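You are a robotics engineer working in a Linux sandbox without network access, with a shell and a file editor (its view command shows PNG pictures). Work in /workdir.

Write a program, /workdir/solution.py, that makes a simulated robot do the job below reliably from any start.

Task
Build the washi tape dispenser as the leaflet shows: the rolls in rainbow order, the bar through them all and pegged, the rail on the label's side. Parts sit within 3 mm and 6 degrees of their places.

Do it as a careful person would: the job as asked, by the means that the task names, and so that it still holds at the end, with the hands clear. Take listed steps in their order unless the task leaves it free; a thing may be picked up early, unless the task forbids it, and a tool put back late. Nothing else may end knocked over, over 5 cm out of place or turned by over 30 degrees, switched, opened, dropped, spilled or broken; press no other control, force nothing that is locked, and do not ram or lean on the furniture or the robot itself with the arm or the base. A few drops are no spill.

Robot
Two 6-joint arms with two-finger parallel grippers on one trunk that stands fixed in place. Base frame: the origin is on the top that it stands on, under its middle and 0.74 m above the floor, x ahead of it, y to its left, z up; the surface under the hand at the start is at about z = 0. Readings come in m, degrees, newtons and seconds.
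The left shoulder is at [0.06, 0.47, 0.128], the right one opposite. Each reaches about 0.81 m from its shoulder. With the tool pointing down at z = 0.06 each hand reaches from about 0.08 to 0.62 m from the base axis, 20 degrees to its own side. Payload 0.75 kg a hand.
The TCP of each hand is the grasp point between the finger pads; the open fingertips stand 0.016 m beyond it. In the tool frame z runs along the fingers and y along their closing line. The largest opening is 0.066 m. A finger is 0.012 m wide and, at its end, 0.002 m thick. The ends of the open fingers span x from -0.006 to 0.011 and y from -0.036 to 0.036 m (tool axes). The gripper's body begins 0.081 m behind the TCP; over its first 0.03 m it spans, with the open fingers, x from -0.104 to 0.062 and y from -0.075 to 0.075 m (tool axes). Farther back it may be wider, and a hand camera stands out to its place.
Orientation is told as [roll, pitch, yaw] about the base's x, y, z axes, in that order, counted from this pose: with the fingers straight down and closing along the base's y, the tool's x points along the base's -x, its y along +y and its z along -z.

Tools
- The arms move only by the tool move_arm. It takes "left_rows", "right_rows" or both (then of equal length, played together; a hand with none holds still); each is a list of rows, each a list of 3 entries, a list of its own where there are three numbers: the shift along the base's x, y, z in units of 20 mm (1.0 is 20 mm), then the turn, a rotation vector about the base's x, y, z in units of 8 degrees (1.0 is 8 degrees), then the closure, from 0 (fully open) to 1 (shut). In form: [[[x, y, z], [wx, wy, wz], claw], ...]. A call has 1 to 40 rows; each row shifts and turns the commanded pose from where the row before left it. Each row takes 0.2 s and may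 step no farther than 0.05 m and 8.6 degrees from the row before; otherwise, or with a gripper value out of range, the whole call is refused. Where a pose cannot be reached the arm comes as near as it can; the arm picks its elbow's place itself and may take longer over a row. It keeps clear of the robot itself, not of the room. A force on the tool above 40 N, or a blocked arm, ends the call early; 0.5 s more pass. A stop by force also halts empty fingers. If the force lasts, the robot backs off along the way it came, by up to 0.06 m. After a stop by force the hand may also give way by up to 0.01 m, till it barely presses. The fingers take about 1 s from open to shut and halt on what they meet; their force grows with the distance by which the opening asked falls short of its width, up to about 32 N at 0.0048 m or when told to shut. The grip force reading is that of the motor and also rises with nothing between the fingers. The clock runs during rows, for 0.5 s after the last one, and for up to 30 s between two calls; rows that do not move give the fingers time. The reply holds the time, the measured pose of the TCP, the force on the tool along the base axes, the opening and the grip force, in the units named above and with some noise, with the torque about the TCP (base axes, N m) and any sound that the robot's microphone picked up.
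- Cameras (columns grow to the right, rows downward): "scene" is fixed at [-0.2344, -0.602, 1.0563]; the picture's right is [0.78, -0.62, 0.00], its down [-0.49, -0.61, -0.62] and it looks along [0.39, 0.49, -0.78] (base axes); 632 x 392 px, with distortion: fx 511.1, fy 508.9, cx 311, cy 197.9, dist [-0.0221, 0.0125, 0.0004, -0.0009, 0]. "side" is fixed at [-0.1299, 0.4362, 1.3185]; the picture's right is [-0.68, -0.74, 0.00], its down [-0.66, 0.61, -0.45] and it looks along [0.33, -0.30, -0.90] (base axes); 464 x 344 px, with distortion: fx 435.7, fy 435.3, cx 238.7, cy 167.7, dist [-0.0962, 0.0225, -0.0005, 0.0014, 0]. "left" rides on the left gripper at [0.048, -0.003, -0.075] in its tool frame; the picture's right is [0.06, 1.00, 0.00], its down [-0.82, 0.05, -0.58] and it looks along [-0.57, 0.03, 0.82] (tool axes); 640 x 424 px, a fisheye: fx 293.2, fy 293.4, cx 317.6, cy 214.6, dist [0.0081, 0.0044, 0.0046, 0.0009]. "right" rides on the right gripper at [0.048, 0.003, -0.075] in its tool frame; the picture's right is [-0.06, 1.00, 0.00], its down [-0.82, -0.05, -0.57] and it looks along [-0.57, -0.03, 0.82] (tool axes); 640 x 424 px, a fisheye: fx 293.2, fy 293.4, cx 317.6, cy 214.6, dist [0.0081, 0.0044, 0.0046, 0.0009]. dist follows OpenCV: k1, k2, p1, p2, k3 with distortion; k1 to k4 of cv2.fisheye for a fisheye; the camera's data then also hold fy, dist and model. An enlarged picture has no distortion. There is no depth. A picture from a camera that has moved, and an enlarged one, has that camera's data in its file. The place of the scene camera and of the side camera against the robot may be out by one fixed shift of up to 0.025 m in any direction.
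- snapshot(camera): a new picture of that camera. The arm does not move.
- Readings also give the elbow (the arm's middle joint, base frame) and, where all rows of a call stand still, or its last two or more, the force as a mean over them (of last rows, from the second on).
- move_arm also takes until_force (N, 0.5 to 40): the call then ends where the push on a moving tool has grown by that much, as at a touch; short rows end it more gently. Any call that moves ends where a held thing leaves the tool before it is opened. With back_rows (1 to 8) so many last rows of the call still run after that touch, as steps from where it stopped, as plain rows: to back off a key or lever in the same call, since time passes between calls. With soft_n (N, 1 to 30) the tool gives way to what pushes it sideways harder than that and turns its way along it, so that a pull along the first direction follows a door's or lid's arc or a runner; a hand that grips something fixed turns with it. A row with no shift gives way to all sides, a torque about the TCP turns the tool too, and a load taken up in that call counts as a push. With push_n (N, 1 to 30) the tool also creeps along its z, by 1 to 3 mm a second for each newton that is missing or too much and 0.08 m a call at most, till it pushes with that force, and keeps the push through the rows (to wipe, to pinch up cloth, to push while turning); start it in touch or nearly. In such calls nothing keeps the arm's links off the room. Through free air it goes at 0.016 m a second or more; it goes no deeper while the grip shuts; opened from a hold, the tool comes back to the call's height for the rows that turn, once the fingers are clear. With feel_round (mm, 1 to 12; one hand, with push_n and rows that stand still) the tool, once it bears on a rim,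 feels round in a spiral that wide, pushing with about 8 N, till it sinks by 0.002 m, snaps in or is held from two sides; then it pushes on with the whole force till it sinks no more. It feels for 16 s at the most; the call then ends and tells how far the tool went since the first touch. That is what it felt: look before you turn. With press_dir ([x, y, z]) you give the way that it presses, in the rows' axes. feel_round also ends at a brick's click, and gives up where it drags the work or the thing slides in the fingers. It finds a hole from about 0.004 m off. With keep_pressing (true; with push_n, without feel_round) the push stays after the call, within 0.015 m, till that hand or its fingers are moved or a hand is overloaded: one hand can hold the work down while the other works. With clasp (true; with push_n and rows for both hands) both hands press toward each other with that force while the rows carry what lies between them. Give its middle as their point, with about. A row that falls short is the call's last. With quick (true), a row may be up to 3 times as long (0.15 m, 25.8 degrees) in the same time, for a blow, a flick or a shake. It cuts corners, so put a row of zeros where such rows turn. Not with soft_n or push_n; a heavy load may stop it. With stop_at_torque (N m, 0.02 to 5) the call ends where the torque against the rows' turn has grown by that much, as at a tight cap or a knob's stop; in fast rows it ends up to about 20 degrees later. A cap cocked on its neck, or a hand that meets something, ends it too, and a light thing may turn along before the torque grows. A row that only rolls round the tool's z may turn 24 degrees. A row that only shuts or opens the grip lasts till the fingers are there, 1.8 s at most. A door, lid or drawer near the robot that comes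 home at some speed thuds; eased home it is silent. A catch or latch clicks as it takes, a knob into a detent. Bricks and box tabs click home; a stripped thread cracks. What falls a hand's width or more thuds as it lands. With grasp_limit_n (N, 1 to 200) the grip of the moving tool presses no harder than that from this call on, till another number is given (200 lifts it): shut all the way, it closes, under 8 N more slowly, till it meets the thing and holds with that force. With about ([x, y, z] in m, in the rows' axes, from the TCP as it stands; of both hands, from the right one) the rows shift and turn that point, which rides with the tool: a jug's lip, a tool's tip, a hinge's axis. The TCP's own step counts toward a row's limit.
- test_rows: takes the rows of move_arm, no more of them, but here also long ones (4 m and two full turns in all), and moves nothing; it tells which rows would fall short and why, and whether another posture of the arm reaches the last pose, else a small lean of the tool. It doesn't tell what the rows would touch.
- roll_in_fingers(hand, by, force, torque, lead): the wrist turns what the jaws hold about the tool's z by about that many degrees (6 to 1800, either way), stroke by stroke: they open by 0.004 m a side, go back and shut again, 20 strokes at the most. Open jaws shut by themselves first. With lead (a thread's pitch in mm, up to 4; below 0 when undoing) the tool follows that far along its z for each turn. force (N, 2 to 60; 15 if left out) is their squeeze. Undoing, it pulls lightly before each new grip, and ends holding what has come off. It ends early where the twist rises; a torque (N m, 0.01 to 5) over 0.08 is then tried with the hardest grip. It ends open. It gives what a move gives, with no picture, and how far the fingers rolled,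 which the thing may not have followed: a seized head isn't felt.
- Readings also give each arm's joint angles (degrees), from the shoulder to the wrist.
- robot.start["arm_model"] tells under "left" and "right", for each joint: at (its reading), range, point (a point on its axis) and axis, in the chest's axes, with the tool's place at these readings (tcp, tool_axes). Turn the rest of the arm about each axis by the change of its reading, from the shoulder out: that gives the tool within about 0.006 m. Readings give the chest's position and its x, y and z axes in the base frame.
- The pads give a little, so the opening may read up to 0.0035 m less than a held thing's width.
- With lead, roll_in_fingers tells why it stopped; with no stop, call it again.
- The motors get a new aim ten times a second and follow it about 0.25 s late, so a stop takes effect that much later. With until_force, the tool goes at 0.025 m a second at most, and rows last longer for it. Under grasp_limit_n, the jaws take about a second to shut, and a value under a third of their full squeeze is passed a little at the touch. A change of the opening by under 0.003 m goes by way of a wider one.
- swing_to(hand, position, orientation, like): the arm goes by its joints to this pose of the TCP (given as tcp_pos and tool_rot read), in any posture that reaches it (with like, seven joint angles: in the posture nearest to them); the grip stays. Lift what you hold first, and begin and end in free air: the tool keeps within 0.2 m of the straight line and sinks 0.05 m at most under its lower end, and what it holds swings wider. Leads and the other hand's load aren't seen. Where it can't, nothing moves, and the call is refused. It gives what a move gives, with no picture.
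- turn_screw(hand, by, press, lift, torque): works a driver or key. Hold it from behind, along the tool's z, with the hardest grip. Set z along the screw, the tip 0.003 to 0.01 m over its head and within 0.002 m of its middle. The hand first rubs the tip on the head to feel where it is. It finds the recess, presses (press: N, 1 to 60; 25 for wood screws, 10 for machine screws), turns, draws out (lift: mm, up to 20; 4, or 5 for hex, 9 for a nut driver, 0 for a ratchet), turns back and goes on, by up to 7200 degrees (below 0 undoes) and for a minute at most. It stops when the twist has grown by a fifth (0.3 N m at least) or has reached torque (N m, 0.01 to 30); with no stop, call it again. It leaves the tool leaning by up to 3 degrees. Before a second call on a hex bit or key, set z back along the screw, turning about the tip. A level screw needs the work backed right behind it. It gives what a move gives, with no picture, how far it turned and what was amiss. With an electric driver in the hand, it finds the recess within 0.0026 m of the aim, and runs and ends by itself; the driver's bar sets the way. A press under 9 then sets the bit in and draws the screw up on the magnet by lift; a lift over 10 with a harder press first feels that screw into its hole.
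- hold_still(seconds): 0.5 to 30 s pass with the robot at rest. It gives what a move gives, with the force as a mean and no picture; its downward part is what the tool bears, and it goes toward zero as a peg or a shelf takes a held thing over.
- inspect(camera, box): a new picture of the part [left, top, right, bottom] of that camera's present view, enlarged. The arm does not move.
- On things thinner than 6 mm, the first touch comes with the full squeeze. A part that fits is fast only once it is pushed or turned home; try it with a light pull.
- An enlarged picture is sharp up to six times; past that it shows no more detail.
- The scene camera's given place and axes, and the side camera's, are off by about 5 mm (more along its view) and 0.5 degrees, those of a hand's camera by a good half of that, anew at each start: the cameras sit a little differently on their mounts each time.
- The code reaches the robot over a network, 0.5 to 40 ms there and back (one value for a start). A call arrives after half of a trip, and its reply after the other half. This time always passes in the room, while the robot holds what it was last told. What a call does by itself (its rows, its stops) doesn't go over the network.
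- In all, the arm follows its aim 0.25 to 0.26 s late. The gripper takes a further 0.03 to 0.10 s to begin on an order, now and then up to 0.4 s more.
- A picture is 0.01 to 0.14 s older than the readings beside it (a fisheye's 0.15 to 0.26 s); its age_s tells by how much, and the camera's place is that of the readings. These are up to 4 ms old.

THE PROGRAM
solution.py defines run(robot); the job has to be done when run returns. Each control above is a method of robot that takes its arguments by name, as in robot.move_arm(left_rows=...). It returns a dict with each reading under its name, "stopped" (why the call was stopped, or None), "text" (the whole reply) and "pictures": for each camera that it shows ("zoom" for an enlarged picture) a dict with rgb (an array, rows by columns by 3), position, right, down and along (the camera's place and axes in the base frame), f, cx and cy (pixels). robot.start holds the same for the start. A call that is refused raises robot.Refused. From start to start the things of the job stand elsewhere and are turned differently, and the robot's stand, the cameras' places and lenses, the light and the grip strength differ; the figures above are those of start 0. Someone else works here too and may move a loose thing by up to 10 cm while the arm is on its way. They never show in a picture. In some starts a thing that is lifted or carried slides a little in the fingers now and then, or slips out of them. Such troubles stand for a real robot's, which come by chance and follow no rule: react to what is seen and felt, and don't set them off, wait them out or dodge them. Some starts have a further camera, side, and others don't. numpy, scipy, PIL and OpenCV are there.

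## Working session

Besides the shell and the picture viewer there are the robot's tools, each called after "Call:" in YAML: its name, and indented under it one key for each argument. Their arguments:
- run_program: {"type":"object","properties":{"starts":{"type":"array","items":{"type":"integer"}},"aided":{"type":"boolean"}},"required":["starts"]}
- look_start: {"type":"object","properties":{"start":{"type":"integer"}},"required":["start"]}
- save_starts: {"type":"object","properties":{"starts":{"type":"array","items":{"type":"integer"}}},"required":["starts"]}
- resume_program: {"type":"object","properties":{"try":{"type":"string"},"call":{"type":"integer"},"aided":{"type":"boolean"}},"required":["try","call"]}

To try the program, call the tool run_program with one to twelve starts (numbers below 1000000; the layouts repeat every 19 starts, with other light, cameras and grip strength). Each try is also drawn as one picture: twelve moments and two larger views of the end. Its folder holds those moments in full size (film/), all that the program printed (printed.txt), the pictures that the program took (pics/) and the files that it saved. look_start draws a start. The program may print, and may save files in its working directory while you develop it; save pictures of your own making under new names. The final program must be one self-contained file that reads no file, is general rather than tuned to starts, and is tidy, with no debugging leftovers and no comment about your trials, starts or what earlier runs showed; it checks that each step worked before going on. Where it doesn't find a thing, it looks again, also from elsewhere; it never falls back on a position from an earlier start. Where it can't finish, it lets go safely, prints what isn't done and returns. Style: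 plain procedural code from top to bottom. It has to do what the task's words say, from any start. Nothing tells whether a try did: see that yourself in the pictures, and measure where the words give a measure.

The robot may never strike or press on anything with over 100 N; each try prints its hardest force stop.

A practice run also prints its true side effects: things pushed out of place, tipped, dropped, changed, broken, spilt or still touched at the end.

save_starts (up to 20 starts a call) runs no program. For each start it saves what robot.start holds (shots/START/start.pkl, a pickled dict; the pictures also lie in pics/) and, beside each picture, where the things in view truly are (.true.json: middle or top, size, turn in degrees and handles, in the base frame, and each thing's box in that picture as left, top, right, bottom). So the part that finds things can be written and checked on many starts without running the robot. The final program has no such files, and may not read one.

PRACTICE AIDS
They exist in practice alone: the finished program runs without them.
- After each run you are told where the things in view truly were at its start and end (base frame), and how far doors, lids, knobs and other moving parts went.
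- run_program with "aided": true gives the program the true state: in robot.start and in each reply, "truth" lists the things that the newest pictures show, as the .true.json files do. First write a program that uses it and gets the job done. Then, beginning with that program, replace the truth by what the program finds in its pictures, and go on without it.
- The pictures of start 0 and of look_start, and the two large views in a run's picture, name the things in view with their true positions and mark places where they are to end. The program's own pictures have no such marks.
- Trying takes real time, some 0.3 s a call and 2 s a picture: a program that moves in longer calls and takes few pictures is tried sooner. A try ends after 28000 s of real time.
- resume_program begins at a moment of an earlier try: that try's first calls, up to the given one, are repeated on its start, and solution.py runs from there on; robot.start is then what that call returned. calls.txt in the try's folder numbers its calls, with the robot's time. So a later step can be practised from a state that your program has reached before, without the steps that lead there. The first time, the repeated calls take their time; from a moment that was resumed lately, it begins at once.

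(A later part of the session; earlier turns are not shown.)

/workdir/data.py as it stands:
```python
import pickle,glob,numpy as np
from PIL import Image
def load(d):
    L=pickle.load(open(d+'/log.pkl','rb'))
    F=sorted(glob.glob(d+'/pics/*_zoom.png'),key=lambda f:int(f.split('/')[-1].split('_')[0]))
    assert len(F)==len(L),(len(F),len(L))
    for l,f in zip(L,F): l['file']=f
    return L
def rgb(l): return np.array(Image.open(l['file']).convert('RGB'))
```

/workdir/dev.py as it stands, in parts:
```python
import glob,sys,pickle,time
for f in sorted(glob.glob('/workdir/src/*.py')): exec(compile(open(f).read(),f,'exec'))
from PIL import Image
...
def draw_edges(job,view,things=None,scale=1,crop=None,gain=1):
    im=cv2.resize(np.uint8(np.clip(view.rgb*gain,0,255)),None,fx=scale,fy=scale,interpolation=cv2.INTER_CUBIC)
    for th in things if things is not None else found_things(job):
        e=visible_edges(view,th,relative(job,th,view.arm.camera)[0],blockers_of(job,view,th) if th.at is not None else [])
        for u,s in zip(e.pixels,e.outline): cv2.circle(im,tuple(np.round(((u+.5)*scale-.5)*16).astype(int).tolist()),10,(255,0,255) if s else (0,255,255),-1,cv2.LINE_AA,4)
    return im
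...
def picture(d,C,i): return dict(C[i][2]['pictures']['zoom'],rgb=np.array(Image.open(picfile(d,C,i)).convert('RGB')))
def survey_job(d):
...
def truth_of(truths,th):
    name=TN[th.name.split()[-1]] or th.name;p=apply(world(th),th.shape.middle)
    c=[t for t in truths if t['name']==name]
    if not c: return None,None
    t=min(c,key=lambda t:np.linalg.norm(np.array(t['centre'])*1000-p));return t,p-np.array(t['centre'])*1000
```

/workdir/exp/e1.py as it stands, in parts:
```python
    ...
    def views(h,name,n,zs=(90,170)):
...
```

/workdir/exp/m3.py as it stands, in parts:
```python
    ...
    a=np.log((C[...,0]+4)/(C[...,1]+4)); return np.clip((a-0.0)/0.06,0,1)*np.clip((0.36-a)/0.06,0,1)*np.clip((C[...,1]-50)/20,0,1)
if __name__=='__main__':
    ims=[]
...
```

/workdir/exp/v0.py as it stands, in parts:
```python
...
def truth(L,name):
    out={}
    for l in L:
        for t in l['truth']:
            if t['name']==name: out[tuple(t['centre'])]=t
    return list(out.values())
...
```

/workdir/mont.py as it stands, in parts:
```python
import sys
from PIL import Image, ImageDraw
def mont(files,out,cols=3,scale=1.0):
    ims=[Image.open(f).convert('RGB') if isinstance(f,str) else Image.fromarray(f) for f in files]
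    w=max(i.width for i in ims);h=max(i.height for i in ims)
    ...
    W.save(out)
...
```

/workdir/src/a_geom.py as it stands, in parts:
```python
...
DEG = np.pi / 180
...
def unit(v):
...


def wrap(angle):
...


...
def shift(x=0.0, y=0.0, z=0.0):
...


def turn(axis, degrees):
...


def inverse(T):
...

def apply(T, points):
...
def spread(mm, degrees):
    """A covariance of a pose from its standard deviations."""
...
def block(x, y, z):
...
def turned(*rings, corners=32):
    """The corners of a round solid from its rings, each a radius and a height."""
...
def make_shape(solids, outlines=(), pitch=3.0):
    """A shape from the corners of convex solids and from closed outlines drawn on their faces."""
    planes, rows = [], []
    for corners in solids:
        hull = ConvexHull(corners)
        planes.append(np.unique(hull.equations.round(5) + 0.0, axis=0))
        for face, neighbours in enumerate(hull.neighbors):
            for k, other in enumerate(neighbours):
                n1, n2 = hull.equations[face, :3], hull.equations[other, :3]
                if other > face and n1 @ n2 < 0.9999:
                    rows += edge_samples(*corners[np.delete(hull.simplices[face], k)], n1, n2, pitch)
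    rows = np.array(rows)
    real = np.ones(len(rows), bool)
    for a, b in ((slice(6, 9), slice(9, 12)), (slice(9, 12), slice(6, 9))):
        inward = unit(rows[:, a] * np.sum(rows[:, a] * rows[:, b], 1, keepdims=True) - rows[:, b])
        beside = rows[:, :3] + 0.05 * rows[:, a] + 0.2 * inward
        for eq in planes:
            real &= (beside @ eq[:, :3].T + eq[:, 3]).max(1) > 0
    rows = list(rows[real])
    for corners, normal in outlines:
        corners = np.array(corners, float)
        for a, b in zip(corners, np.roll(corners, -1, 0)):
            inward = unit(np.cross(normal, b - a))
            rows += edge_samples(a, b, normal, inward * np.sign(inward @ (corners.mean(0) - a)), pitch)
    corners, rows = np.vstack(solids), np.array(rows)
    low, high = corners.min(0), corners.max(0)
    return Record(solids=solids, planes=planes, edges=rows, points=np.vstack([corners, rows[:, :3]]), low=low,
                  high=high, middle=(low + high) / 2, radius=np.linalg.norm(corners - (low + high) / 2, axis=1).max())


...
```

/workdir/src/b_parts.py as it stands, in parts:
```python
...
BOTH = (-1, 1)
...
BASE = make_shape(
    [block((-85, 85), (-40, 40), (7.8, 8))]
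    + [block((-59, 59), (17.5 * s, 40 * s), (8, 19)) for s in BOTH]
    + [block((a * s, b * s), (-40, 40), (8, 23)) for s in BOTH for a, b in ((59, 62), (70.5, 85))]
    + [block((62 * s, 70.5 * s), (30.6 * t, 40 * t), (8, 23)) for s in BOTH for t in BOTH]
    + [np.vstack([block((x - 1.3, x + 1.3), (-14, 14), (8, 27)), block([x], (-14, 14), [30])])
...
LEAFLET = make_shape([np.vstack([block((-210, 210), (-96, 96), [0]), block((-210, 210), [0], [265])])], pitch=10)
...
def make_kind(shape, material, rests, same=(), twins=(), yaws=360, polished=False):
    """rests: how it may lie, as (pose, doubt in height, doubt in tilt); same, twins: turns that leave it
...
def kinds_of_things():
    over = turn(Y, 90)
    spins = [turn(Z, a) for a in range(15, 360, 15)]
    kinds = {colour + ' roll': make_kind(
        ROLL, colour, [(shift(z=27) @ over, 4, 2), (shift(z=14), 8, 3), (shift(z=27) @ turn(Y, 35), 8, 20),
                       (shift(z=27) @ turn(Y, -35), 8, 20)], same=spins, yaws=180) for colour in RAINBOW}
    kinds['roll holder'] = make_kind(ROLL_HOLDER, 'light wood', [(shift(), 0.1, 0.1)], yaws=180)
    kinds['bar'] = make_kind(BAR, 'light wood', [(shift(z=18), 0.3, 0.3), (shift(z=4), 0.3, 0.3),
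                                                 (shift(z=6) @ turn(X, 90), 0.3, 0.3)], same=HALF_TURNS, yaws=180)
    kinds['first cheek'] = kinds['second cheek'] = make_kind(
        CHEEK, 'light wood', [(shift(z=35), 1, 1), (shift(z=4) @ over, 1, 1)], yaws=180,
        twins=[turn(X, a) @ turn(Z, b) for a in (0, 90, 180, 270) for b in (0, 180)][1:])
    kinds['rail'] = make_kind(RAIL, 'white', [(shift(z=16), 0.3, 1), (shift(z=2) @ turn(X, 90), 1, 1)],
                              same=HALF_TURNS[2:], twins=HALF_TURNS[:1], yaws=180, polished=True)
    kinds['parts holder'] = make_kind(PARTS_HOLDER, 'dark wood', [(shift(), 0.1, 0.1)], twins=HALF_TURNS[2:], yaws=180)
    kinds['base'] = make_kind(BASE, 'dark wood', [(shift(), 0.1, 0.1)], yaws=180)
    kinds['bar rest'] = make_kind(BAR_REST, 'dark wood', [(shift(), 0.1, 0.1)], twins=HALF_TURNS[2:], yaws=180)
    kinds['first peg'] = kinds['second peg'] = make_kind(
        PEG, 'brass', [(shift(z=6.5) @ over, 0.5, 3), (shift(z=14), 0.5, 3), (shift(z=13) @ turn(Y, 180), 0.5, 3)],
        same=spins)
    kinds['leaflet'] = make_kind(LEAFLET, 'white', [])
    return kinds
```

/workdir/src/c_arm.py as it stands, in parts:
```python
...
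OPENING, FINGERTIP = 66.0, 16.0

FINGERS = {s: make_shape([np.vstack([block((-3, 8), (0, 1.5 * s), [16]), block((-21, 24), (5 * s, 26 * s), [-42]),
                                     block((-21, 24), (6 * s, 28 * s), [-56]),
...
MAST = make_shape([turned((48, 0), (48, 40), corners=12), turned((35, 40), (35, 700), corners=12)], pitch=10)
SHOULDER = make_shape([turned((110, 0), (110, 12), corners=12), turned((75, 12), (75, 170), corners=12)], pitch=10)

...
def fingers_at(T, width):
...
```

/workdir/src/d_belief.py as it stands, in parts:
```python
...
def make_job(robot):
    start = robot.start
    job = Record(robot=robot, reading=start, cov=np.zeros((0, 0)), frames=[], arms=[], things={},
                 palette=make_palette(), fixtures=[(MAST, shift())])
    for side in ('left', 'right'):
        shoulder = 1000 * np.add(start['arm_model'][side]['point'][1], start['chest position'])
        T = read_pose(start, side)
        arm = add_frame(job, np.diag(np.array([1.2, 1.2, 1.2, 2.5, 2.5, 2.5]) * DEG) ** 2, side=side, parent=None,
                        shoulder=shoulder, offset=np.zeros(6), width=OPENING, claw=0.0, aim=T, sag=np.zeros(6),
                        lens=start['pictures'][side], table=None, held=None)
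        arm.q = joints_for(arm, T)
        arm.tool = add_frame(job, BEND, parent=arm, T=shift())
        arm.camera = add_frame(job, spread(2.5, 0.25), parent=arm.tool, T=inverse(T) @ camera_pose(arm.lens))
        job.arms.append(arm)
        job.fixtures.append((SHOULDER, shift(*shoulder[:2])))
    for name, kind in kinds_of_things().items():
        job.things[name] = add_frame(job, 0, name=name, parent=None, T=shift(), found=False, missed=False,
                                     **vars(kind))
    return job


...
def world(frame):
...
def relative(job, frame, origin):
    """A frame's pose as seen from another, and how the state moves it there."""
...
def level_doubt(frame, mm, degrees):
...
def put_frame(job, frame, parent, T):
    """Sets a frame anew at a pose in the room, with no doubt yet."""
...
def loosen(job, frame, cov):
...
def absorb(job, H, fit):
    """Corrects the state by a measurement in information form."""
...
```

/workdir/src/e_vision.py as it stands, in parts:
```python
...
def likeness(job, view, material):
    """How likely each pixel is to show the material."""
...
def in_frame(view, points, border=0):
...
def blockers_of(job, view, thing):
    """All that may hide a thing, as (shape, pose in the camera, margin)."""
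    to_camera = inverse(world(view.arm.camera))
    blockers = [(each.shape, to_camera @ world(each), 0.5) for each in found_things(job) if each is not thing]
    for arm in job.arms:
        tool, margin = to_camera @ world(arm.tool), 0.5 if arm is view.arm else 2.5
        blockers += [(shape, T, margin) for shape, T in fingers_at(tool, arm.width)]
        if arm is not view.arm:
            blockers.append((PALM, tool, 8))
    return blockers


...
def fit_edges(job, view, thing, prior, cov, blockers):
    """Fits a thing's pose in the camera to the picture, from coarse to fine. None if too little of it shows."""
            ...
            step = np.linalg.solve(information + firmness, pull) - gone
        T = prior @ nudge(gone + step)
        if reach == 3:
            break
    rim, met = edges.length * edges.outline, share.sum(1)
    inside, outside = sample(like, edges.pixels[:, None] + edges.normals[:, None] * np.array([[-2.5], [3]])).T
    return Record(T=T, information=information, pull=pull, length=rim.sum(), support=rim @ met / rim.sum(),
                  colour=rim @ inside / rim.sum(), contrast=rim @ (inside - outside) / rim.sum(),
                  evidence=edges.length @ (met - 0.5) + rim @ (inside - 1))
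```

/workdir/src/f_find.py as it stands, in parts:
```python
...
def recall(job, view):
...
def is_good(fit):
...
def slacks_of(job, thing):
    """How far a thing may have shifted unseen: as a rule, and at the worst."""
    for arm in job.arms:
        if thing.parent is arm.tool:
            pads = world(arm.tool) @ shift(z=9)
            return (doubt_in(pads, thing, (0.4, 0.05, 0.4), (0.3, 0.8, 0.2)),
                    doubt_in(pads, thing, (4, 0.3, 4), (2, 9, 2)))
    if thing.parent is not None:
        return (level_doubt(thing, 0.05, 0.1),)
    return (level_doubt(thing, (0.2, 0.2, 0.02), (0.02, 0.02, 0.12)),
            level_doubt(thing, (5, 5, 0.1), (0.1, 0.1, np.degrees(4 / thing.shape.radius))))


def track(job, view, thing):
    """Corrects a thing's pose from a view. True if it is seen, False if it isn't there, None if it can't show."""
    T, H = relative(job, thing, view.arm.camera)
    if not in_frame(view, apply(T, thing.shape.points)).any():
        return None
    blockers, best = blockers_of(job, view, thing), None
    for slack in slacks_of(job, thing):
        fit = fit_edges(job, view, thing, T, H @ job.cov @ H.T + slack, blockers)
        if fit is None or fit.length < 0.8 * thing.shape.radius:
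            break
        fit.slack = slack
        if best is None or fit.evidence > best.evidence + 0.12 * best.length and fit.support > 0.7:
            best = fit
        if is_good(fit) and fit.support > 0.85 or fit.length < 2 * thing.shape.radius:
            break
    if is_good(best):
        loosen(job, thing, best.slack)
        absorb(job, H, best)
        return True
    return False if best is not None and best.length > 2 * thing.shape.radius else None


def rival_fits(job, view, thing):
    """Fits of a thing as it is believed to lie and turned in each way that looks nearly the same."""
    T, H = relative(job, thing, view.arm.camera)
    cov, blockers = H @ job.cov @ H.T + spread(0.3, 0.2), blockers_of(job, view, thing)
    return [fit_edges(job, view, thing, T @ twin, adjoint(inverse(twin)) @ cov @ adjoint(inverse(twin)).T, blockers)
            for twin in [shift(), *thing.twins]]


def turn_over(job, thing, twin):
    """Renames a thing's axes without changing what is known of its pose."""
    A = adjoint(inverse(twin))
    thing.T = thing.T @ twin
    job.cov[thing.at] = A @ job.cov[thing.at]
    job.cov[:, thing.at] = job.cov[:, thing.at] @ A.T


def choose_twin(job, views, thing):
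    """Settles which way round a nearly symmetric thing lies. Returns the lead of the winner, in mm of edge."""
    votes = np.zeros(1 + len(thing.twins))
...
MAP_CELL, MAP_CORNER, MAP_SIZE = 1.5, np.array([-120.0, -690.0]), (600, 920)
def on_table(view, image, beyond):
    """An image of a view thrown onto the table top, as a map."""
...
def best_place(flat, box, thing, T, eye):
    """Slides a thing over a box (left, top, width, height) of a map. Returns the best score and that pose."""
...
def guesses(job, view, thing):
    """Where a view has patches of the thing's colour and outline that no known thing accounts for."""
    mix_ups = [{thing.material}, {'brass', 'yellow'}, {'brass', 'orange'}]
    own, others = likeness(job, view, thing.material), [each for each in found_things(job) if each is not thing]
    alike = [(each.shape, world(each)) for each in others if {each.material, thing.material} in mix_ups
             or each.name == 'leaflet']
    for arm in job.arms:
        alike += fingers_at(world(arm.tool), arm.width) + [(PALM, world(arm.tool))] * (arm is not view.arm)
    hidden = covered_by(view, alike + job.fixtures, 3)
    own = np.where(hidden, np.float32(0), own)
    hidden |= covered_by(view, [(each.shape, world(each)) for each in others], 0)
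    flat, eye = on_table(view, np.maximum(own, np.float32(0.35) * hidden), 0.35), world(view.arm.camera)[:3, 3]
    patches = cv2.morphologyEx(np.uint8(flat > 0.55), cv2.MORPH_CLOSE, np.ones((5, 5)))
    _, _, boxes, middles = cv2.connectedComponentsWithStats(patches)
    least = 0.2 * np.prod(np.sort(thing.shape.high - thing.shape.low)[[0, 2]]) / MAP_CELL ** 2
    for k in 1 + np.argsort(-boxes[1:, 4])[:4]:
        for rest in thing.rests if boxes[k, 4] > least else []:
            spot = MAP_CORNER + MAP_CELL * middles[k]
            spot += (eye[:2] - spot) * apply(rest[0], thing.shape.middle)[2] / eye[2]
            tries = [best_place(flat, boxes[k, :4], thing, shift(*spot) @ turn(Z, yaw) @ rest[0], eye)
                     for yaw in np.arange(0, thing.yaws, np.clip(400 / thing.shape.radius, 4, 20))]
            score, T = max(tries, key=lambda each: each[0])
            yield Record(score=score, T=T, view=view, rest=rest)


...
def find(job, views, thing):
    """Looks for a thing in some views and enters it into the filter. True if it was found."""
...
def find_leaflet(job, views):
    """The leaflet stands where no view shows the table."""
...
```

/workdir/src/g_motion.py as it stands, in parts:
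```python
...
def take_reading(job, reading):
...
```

```bash
cd /workdir; python3 - <<'EOF'
import re
p='/workdir/src/c_arm.py';s=open(p).read()
a=s.index('FINGERS = ');b=s.index('PALM = ')
s=s[:a]+'''PADS = shift(x=3.2, z=10)
FINGERS = {s: make_shape([np.vstack([block((-1.4, 8.6), (0, 1.55 * s), [FINGERTIP]),
                                     block((-23, 20.7), (5.9 * s, 27.8 * s), [-44]),
                                     block((-23, 21), (6.5 * s, 28 * s), [-54]),
                                     block((-16, 16), (6.5 * s, 28 * s), [-81])])], pitch=2) for s in BOTH}
'''+s[b:]
s=s.replace("SHOULDER = make_shape([turned((110, 0), (110, 12), corners=12), turned((75, 12), (75, 170), corners=12)], pitch=10)","SHOULDER = make_shape([turned((100, 0), (100, 12), corners=12), turned((70, 12), (70, 170), corners=12)], pitch=10)")
open(p,'w').write(s)
p='/workdir/src/d_belief.py';s=open(p).read()
s=s.replace("spread(2.5, 0.25)","spread(3, 0.25)");open(p,'w').write(s)
p='/workdir/src/f_find.py';s=open(p).read()
s=s.replace("world(arm.tool) @ shift(z=9)","world(arm.tool) @ PADS")
s=s.replace('''def rival_fits(''','''def seat_camera(job, view):
    """Learns how a camera sits on its hand from the fingertips in its picture."""
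    shape = make_shape([apply(T, finger.solids[0]) for finger, T in fingers_at(shift(), view.arm.width)], pitch=1)
    shape.edges = shape.edges[shape.edges[:, 2] > -25]
    T, H = relative(job, view.arm.tool, view.arm.camera)
    fit = fit_edges(job, view, Record(shape=shape, material='black', polished=False), T, H @ job.cov @ H.T, [])
    if fit is not None and fit.support > 0.7:
        absorb(job, H, fit)
        return True
    return False


def rival_fits(''')
open(p,'w').write(s)
EOF
cat > t_sur.py <<'EOF'
from dev import *
for d in sys.argv[1:]:
    job,V=survey_job(d);t0=time.time();o=[]
    for v in V[16:20:2]: take_reading(job,v.reading);o.append(seat_camera(job,v))
    S=V[:16];find_leaflet(job,S);print(d,o)
    for th in job.things.values():
        t1=time.time()
        if not th.found: find(job,S,th)
        th.time=time.time()-t1
    for th in job.things.values():
        t,e=truth_of(job.truth.values(),th);T=world(th)
        print(' ',th.name,'%.1fs'%th.time,*(['NOT FOUND'] if not th.found else [e.round(0),'yaw %.0f'%(wrap(np.arctan2(T[1,0],T[0,0])-t['yaw']*DEG)/DEG) if t.get('tilt',0)==0 else 'tilt %.0f/%.0f'%(np.arccos(T[2,2])/DEG,t['tilt'])] if t else [T[:3,3]]),end=';')
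    print('\n  ',[a.offset/DEG for a in job.arms],round(time.time()-t0))
    ims=[]
    for v in S[:12]: recall(job,v);ims.append(draw_edges(job,v)[:420])
    mont(ims,'v/a.png',3,.8)
EOF
python3 t_sur.py runs/013_start35
```

```text
runs/013_start35 [True, True]
  red roll 0.4s [6. 4. 1.] tilt 80/90;  orange roll 0.4s [ 7. -2.  0.] tilt 90/152;  yellow roll 0.6s [5. 0. 9.] tilt 94/90;  green roll 0.2s NOT FOUND;  blue roll 0.4s [7. 1. 6.] tilt 3/180;  violet roll 0.3s [ 7. -2.  4.] tilt 32/150;  roll holder 2.4s [8. 3. 0.] yaw 180;  bar 2.3s [16.  1.  0.] yaw -179;  first cheek 1.0s [7. 1. 2.] yaw 1;  second cheek 0.8s [14.  4.  1.] yaw -1;  rail 2.0s [14. -1. -0.] yaw -179;  parts holder 2.2s [11. -0.  0.] yaw 1;  base 1.2s [7. 0. 4.] yaw 1;  bar rest 1.3s [12. -2.  0.] yaw 0;  first peg 0.5s [14. -3. -1.] yaw 22;  second peg 0.3s [15. -2. -1.] yaw 1;  leaflet 0.0s [30. -3. -1.] yaw 2;
   [array([ 1.2 , -1.76,  1.23, -1.75, -1.65, -2.24]), array([ 1.11,  0.37, -0.74, -3.67, -2.01,  1.41])] 17
```

View /workdir/v/a.png

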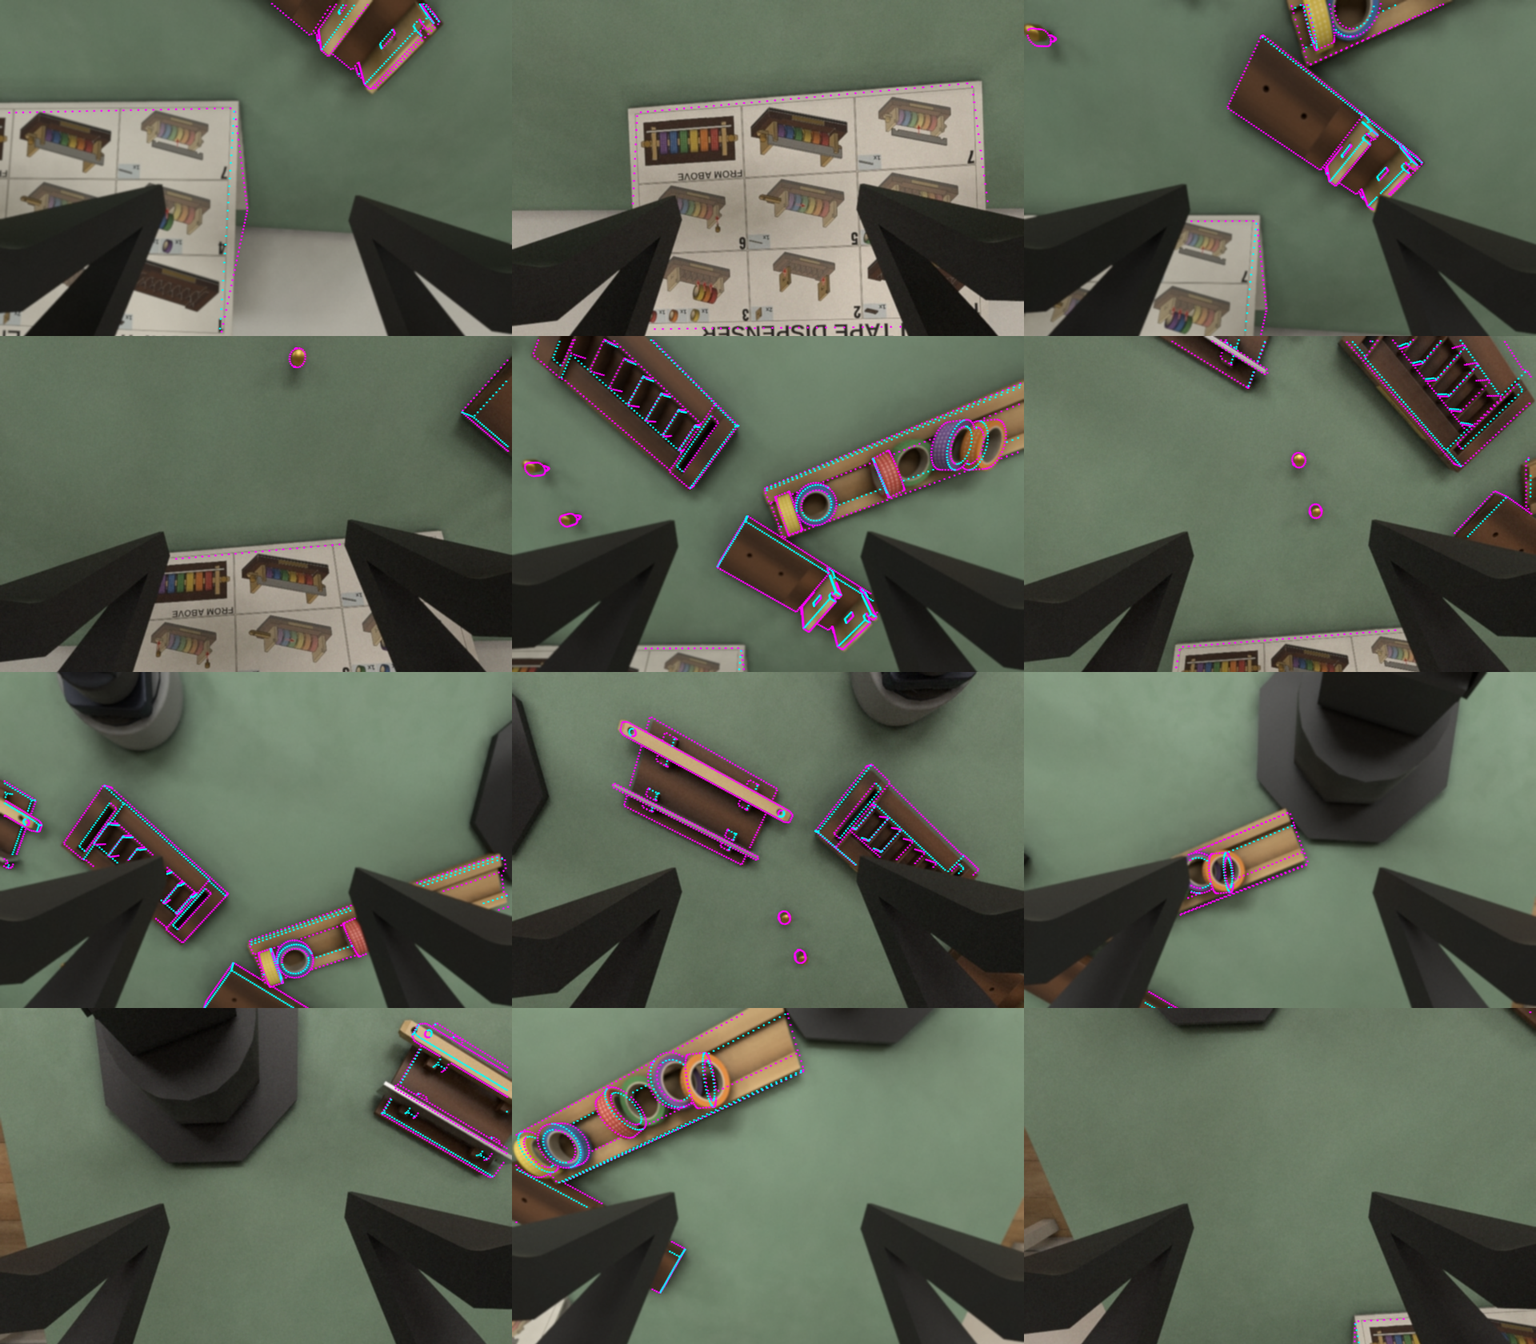

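```bash
cd /workdir; rm v/a.png; cat > ed.py <<'EOF'
import re,glob
def _f(key):
    return glob.glob(f'/workdir/src/{key}*.py')[0]
def sub(key,old,new):
    p=_f(key);s=open(p).read();assert s.count(old)==1,(s.count(old),old);open(p,'w').write(s.replace(old,new))
def put(text,key=None,after=None):
    """replaces (or adds) each top-level def in text"""
    for part in re.split(r'\n\n\n(?=def )',text.strip('\n')):
        name=re.match(r'def (\w+)',part).group(1)
        for p in sorted(glob.glob('/workdir/src/*.py')):
            s=open(p).read();m=re.search(r'^def %s\(.*?(?=\n\n\n|\n*\Z)'%name,s,re.S|re.M)
            if m: open(p,'w').write(s[:m.start()]+part+s[m.end():]);break
        else:
            for p in sorted(glob.glob('/workdir/src/*.py')) if after else []:
                s=open(p).read();m=re.search(r'^def %s\(.*?(?=\n\n\n|\n*\Z)'%after,s,re.S|re.M)
                if m: open(p,'w').write(s[:m.end()]+'\n\n\n'+part+s[m.end():]);break
            else: open(_f(key),'a').write('\n\n'+part+'\n')
        after=name
def drop(*names):
    for name in names:
        for p in sorted(glob.glob('/workdir/src/*.py')):
            s=open(p).read();m=re.search(r'\n\n\ndef %s\(.*?(?=\n\n\n|\n*\Z)'%name,s,re.S)
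            if m: open(p,'w').write(s[:m.start()]+s[m.end():]);break
        else: assert 0,name
def show(*names):
    s=''.join(open(p).read() for p in sorted(glob.glob('/workdir/src/*.py')))
    for name in names: print(re.search(r'^def %s\(.*?(?=\n\n\n|\n*\Z)'%name,s,re.S|re.M).group(0)+'\n')
if __name__=='__main__':
    import sys;show(*sys.argv[1:])
EOF
python3 - <<'EOF'
from ed import *
sub('a',"Record(solids=solids, planes=planes, edges=rows, points=np.vstack([corners, rows[:, :3]]), low=low,\n                  high=high, middle=(low + high) / 2, radius=np.linalg.norm(corners - (low + high) / 2, axis=1).max())",
"Record(solids=solids, outlines=outlines, planes=planes, edges=rows, points=np.vstack([corners, rows[:, :3]]),\n                  low=low, high=high, middle=(low + high) / 2,\n                  radius=np.linalg.norm(corners - (low + high) / 2, axis=1).max())")
sub('e',"evidence=edges.length @ (met - 0.5) + rim @ (inside - 1))","evidence=edges.length @ (met - 0.5) + rim @ (inside - 0.5))")
put('''
def track(job, view, thing):
    """Corrects a thing's pose from a view if it fits well. Returns the fit, or None if the view can't tell."""
    T, H = relative(job, thing, view.arm.camera)
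    if not in_frame(view, apply(T, thing.shape.points)).any():
        return None
    blockers, best = blockers_of(job, view, thing), None
    for slack in slacks_of(job, thing):
        fit = fit_edges(job, view, thing, T, H @ job.cov @ H.T + slack, blockers)
        if fit is None or fit.length < 0.8 * thing.shape.radius:
            break
        fit.slack = slack
        if best is None or fit.evidence > best.evidence + 0.12 * best.length and fit.support > 0.7:
            best = fit
        if is_good(fit) and fit.support > 0.85 or fit.length < 2 * thing.shape.radius:
            break
    if is_good(best):
        loosen(job, thing, best.slack)
        absorb(job, H, best)
        return best
    return best if best is not None and best.length > 2 * thing.shape.radius else None


def choose_twin(job, views, thing):
    """Settles which way round a nearly symmetric thing lies. Returns the lead of the winner, in mm of edge."""
    votes = np.zeros(1 + len(thing.twins))
    for view in views if thing.twins else []:
        recall(job, view)
        if is_good(track(job, view, thing)):
            fits = rival_fits(job, view, thing)
            if all(fits):
                votes += [fit.evidence for fit in fits]
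    turn_over(job, thing, [shift(), *thing.twins][np.argmax(votes)])
    return np.ptp(np.sort(votes)[-2:])


def stencil(thing, T, eye):
    """A thing's shadow on the table from the eye, as a filter for the map: its area counts, a rim round it
    counts against. Also gives where the filter's corner lies."""
    solids = [apply(T, corners) for corners in thing.shape.solids]
    if thing.polished:
        top = max(corners[:, 2].max() for corners in solids)
        solids = [np.vstack(solids)[np.vstack(solids)[:, 2] > top - 1]]
    holes = [apply(T, corners) for corners, normal in thing.shape.outlines
             if T[:3, :3] @ normal @ (eye - apply(T, corners[0])) > 0]
    shadows = [(eye + (corners - eye) * eye[2] / (eye[2] - corners[:, 2:]))[:, :2] for corners in solids + holes]
    rim = 3 + int(thing.shape.radius / 30)
    corner = np.vstack(shadows).min(0) - rim * MAP_CELL
    mask = np.zeros(((np.vstack(shadows).max(0) - corner) / MAP_CELL + rim + 2).astype(int)[::-1], np.float32)
    for k, shadow in enumerate(shadows):
        cells = ((shadow - corner) / MAP_CELL).round().astype(np.int32)
        cv2.fillConvexPoly(mask, cv2.convexHull(cells), int(k < len(solids)))
    ring = cv2.dilate(mask, np.ones((2 * rim + 1,) * 2)) - cv2.dilate(mask, np.ones((3, 3)))
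    return mask / mask.sum() - ring / ring.sum(), corner


def assume(job, views, thing, guess):
    """Enters a thing where a guess has it and fits it to all views. Returns how well they bear it out."""
    recall(job, guess.view)
    put_frame(job, thing, None, guess.T)
    _, height, tilt = guess.rest
    loosen(job, thing, level_doubt(thing, (0, 0, height), (tilt, tilt, 0)))
    T, H = relative(job, thing, guess.view.arm.camera)
    toward, ranging = unit(inverse(T)[:3, 3]), np.eye(6)
    ranging[:3, :3] = np.outer(toward, guess.T[2, :3]) / (toward @ guess.T[2, :3])
    cov = (ranging @ H @ job.cov @ H.T @ ranging.T
           + level_doubt(thing, (3, 3, 0), (0, 0, np.clip(500 / thing.shape.radius, 4, 20))))
    fit = fit_edges(job, guess.view, thing, T, cov, blockers_of(job, guess.view, thing))
    if not is_good(fit) or fit.length < 2 * thing.shape.radius or fit.contrast < 0.1:
        return 0
    loosen(job, thing, level_doubt(thing, (60, 60, 0), (0, 0, 20)))
    absorb(job, H, fit)
    evidence = fit.evidence
    for view in sorted(views, key=lambda view: (view.arm is not guess.view.arm,
                                                np.abs(np.subtract(view.joints, guess.view.joints)).sum())):
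        recall(job, view)
        fit = track(job, view, thing) if view is not guess.view else None
        evidence += fit.evidence if fit else 0
    return evidence


def find(job, views, thing):
    """Looks for a thing in some views and enters it into the filter. True if it was found."""
    tries = []
    for view in views:
        recall(job, view)
        tries += [guess for guess in guesses(job, view, thing) if guess.score > 0.35]
    before = best = saved_belief(job)
    most = thing.shape.radius
    for guess in sorted(tries, key=lambda guess: -guess.score)[:3 + 2 * len(thing.rests)]:
        evidence = assume(job, views, thing, guess) * (1 - 0.003 * guess.rest[2])
        if evidence > most:
            most, best = evidence, saved_belief(job)
        restore_belief(job, before)
    restore_belief(job, best)
    thing.found, thing.missed = best is not before, False
    if thing.found:
        choose_twin(job, views, thing)
    take_reading(job, job.reading)
    return thing.found


def find_leaflet(job, views):
    """The leaflet stands where no view shows the table."""
    table = 0
    for view in views:
        recall(job, view)
        table = np.maximum(table, on_table(view, cv2.blur(likeness(job, view, 'table'), (5, 5)), 0))
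    leaflet, far_side = Record(shape=LEAFLET, polished=False), np.array([320, 60, 260, 800])
    _, T = max((best_place(1 - table, far_side, leaflet, turn(Z, yaw), 1e6 * Z) for yaw in range(-126, -50, 4)),
               key=lambda each: each[0])
    job.fixtures['leaflet'] = (LEAFLET, T)
    take_reading(job, job.reading)
''')
put('''
def saved_belief(job):
    return job.cov.copy(), [dict(vars(frame)) for frame in job.frames]


def restore_belief(job, saved):
    job.cov = saved[0].copy()
    for frame, fields in zip(job.frames, saved[1]):
        vars(frame).update(fields)
''','d')
sub('d',"fixtures=[(MAST, shift())]","fixtures={'mast': (MAST, shift())}")
sub('d',"job.fixtures.append((SHOULDER, shift(*shoulder[:2])))","job.fixtures[side] = (SHOULDER, shift(*shoulder[:2]))")
sub('b',"    kinds['leaflet'] = make_kind(LEAFLET, 'white', [])\n","")
sub('b',"    kinds['base'] = make_kind(BASE, 'dark wood', [(shift(), 0.1, 0.1)], yaws=180)\n","")
sub('b',"    kinds = {colour","    kinds = {'base': make_kind(BASE, 'dark wood', [(shift(), 0.1, 0.1)], yaws=180)}\n    kinds |= {colour")
sub('f',""" in mix_ups
             or each.name == 'leaflet']"""," in mix_ups]")
sub('f',"alike + job.fixtures","alike + list(job.fixtures.values())")
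sub('e',"    for arm in job.arms:\n        tool, margin","    blockers += [(shape, to_camera @ T, 8) for shape, T in job.fixtures.values()]\n    for arm in job.arms:\n        tool, margin")
EOF
sed -i "s/^    print('\\\\n  ',/    find_leaflet(job,S);print('\\\\n  leaflet',job.fixtures['leaflet'][1][:2,3],[t['centre'] for t in job.truth.values() if t['name']=='leaflet'],/; s/,'%.1fs'%th.time//" t_sur.py
python3 t_sur.py runs/013_start{19,23,27,28} > /tmp/a & python3 t_sur.py runs/013_start{31,34,36,35}; wait; cat /tmp/a
```

```text
runs/013_start31 [True, True]
  base [1. 3. 4.] yaw -180;  red roll [-0.  2. -1.] tilt 89/90;  orange roll [ 0.  2. -1.] tilt 90/90;  yellow roll [ 1.  1. -2.] tilt 91/90;  green roll [ 1.  2. -3.] tilt 89/90;  blue roll [ 0.  1. -2.] tilt 95/90;  violet roll [0. 2. 0.] tilt 90/90;  roll holder [-5.  2.  0.] yaw -180;  bar [2. 1. 0.] yaw 180;  first cheek [ 3.  4. -1.] yaw 0;  second cheek [ 3.  3. -1.] yaw 0;  rail [1. 0. 0.] yaw -180;  parts holder [ 5.  3. -0.] yaw -0;  bar rest [ 1.  1. -0.] yaw -0;  first peg [2. 1. 0.] tilt 92/90;  second peg [4. 3. 0.] tilt 93/90;
  leaflet [ 524.35 -236.78] [[0.525, -0.235, 0.133]] [array([ 0.04, -0.27,  0.43,  1.25,  0.23, -0.33]), array([ 0.12,  0.3 , -0.4 , -0.  ,  0.33,  2.46])] 39
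runs/013_start34 [True, True]
  base [-2. -7.  4.] yaw -180;  red roll [ 2. -6.  1.] tilt 96/90;  orange roll [ 4. -4. -1.] tilt 88/90;  yellow roll [ 2. -6.  3.] tilt 90/90;  green roll [ 3. -5.  1.] tilt 89/90;  blue roll [ 1. -6.  1.] tilt 89/90;  violet roll [ 4. -5. -2.] tilt 84/90;  roll holder [-1. -4.  0.] yaw 179;  bar [ -3.  -2. -14.] yaw 180;  first cheek [ 4. -6.  0.] yaw -0;  second cheek [ 4. -7. -0.] yaw -0;  rail [376. 169.   1.] yaw -158;  parts holder [ 6. -5. -0.] yaw -0;  bar rest [-3. -7. -0.] yaw -0;  first peg [ 7. -4.  0.] tilt 95/90;  second peg [ 0. -4.  0.] tilt 91/90;
  leaflet [ 587.34 -253.28] [[0.587, -0.24, 0.133]] [array([ 0.2 , -0.16, -0.44, -2.73, -1.25,  0.77]), array([ 1.  ,  0.11,  0.48, -4.87,  0.32, -2.65])] 33
runs/013_start36 [True, True]
  base [ 7. -1.  4.] yaw -180;  red roll [8. 1. 2.] tilt 90/90;  orange roll [8. 1. 1.] tilt 91/90;  yellow roll [ 7. -1.  2.] tilt 90/90;  green roll [8. 1. 2.] tilt 90/90;  blue roll [7. 1. 1.] tilt 84/90;  violet roll [ 8. -1.  2.] tilt 90/90;  roll holder [1. 2. 0.] yaw -180;  bar [ 10.   4. -14.] yaw 179;  first cheek [11.  0. -0.] yaw 1;  second cheek [13.  1. -1.] yaw 0;  rail [351. -28. -10.] yaw -153;  parts holder [12. -2. -0.] yaw -0;  bar rest [ 9.  0. -0.] yaw -0;  first peg [8. 1. 0.] tilt 94/90;  second peg [5. 1. 0.] tilt 91/90;
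  leaflet [ 650.71 -171.66] [[0.637, -0.168, 0.133]] [array([-0.4 ,  0.05, -0.24,  1.39, -2.21, -2.7 ]), array([-1.02, -0.52,  0.08,  2.92, -2.56,  3.44])] 44
runs/013_start35 [True, True]
  base [ 1. -2.  4.] yaw -0;  red roll [ 5. -3. -4.] tilt 91/90;  orange roll [ 6. -3.  3.] tilt 28/152;  yellow roll [ 3. -1.  6.] tilt 94/90;  green roll [ 5. -1.  1.] tilt 6/177;  blue roll [ 4. -2.  6.] tilt 3/180;  violet roll [ 5. -3.  3.] tilt 29/150;  roll holder [ 5. -0.  0.] yaw 179;  bar [ 6. -1.  0.] yaw -180;  first cheek [ 5. -2.  1.] yaw 0;  second cheek [10. -0.  1.] yaw -1;  rail [ 607. -312.  -14.] yaw -152;  parts holder [ 9. -3. -0.] yaw -0;  bar rest [ 5. -2. -0.] yaw -0;  first peg [ 5. -4. -1.] yaw 10;  second peg [ 6. -4. -1.] yaw 1;
  leaflet [608.33 -97.3 ] [[0.596, -0.092, 0.133]] [array([ 0.66, -1.31,  0.97, -1.85, -1.5 , -2.24]), array([ 0.71,  0.49, -0.64, -2.41, -1.32,  1.88])] 34
runs/013_start19 [True, True]
  base [-4.  2.  4.] yaw 0;  red roll [-5.  2. -2.] tilt 94/90;  orange roll [-1.  3.  1.] tilt 90/90;  yellow roll [-6. -2. -5.] tilt 106/90;  green roll [-2.  3. -0.] tilt 89/90;  blue roll [-4.  1. -2.] tilt 91/90;  violet roll [-0.  4. -1.] tilt 77/90;  roll holder [-2.  2.  0.] yaw -180;  bar [-5.  3. -0.] yaw -180;  first cheek [ 1.  2. -1.] yaw -1;  second cheek [ 0.  2. -2.] yaw -1;  rail [353. -43. -10.] yaw -172;  parts holder [ 3.  2. -0.] yaw -1;  bar rest [-6.  3.  0.] yaw 0;  first peg [14. -0. -0.] tilt 89/90;  second peg [4. 5. 0.] tilt 94/90;
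  leaflet [623.33 -53.81] [[0.62, -0.054, 0.133]] [array([-2.  ,  0.34, -0.14,  5.03,  0.87,  4.44]), array([-1.51, -0.12, -0.5 ,  3.35,  2.09, -2.04])] 36
runs/013_start23 [True, True]
  base [ 5. -0.  4.] yaw -180;  red roll [3. 3. 0.] tilt 90/90;  orange roll NOT FOUND;  yellow roll [ 1. -5.  1.] tilt 91/90;  green roll [ 2.  3. -3.] tilt 88/90;  blue roll [ 3.  2. -0.] tilt 98/90;  violet roll [3. 4. 2.] tilt 90/90;  roll holder [2. 2. 0.] yaw 180;  bar [3. 0. 0.] yaw 179;  first cheek [3. 1. 1.] yaw 1;  second cheek [ 3.  5. -2.] yaw -1;  rail [487. 562. -14.] yaw 148;  parts holder [ 3.  0. -0.] yaw 0;  bar rest [ 3. -1. -0.] yaw -0;  first peg [ 1. -2.  0.] tilt 89/90;  second peg [2. 3. 0.] tilt 94/90;
  leaflet [ 594.84 -157.29] [[0.587, -0.157, 0.133]] [array([-0.64,  0.05,  0.  ,  1.39, -0.48,  0.51]), array([-0.29, -0.18,  0.06,  0.91, -1.18,  1.57])] 33
runs/013_start27 [True, True]
  base [ 2. -0.  4.] yaw 179;  red roll [ 5.  2. -8.] tilt 94/90;  orange roll [ 6.  0. -1.] tilt 90/90;  yellow roll [ 4.  1. -0.] tilt 90/90;  green roll [ 5.  0. -3.] tilt 90/90;  blue roll [ 5.  1. -3.] tilt 91/90;  violet roll [ 6.  2. -0.] tilt 90/90;  roll holder [ 8. -0.  0.] yaw 179;  bar [ 1. -1.  0.] yaw 179;  first cheek [ 6. -1.  1.] yaw -0;  second cheek [ 8. -4. -1.] yaw -1;  rail [ 1. -3.  0.] yaw 179;  parts holder [ 7. -3.  0.] yaw -1;  bar rest [ 3. -2. -0.] yaw -1;  first peg [8. 1. 0.] tilt 93/90;  second peg [6. 2. 0.] tilt 93/90;
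  leaflet [611.33 -25.31] [[0.6, -0.02, 0.133]] [array([-0.94, -0.65,  0.44,  1.29, -1.8 ,  3.38]), array([-1.49,  0.11, -0.88,  1.66,  2.34, -0.8 ])] 34
runs/013_start28 [True, True]
  base [4. 3. 4.] yaw -180;  red roll [ 6.  2. -3.] tilt 91/90;  orange roll NOT FOUND;  yellow roll [ 4.  4. -2.] tilt 89/90;  green roll [ 3.  5. -2.] tilt 92/90;  blue roll [ 3.  4. -3.] tilt 92/90;  violet roll [1. 3. 2.] tilt 89/90;  roll holder [-2.  7.  0.] yaw -180;  bar [  6.  10. -13.] yaw 179;  first cheek [ 3.  5. -0.] yaw 0;  second cheek [ 2.  5. -0.] yaw 1;  rail [315. -22. -11.] yaw -155;  parts holder [ 4.  5. -0.] yaw 0;  bar rest [ 4.  2. -0.] yaw -1;  first peg [4. 3. 0.] tilt 93/90;  second peg [2. 4. 0.] tilt 96/90;
  leaflet [ 629.92 -170.92] [[0.623, -0.177, 0.133]] [array([ 0.48,  0.57, -1.14,  0.51,  1.41,  4.07]), array([-1.73, -0.28, -0.21,  4.54, -0.97, -0.71])] 42
```

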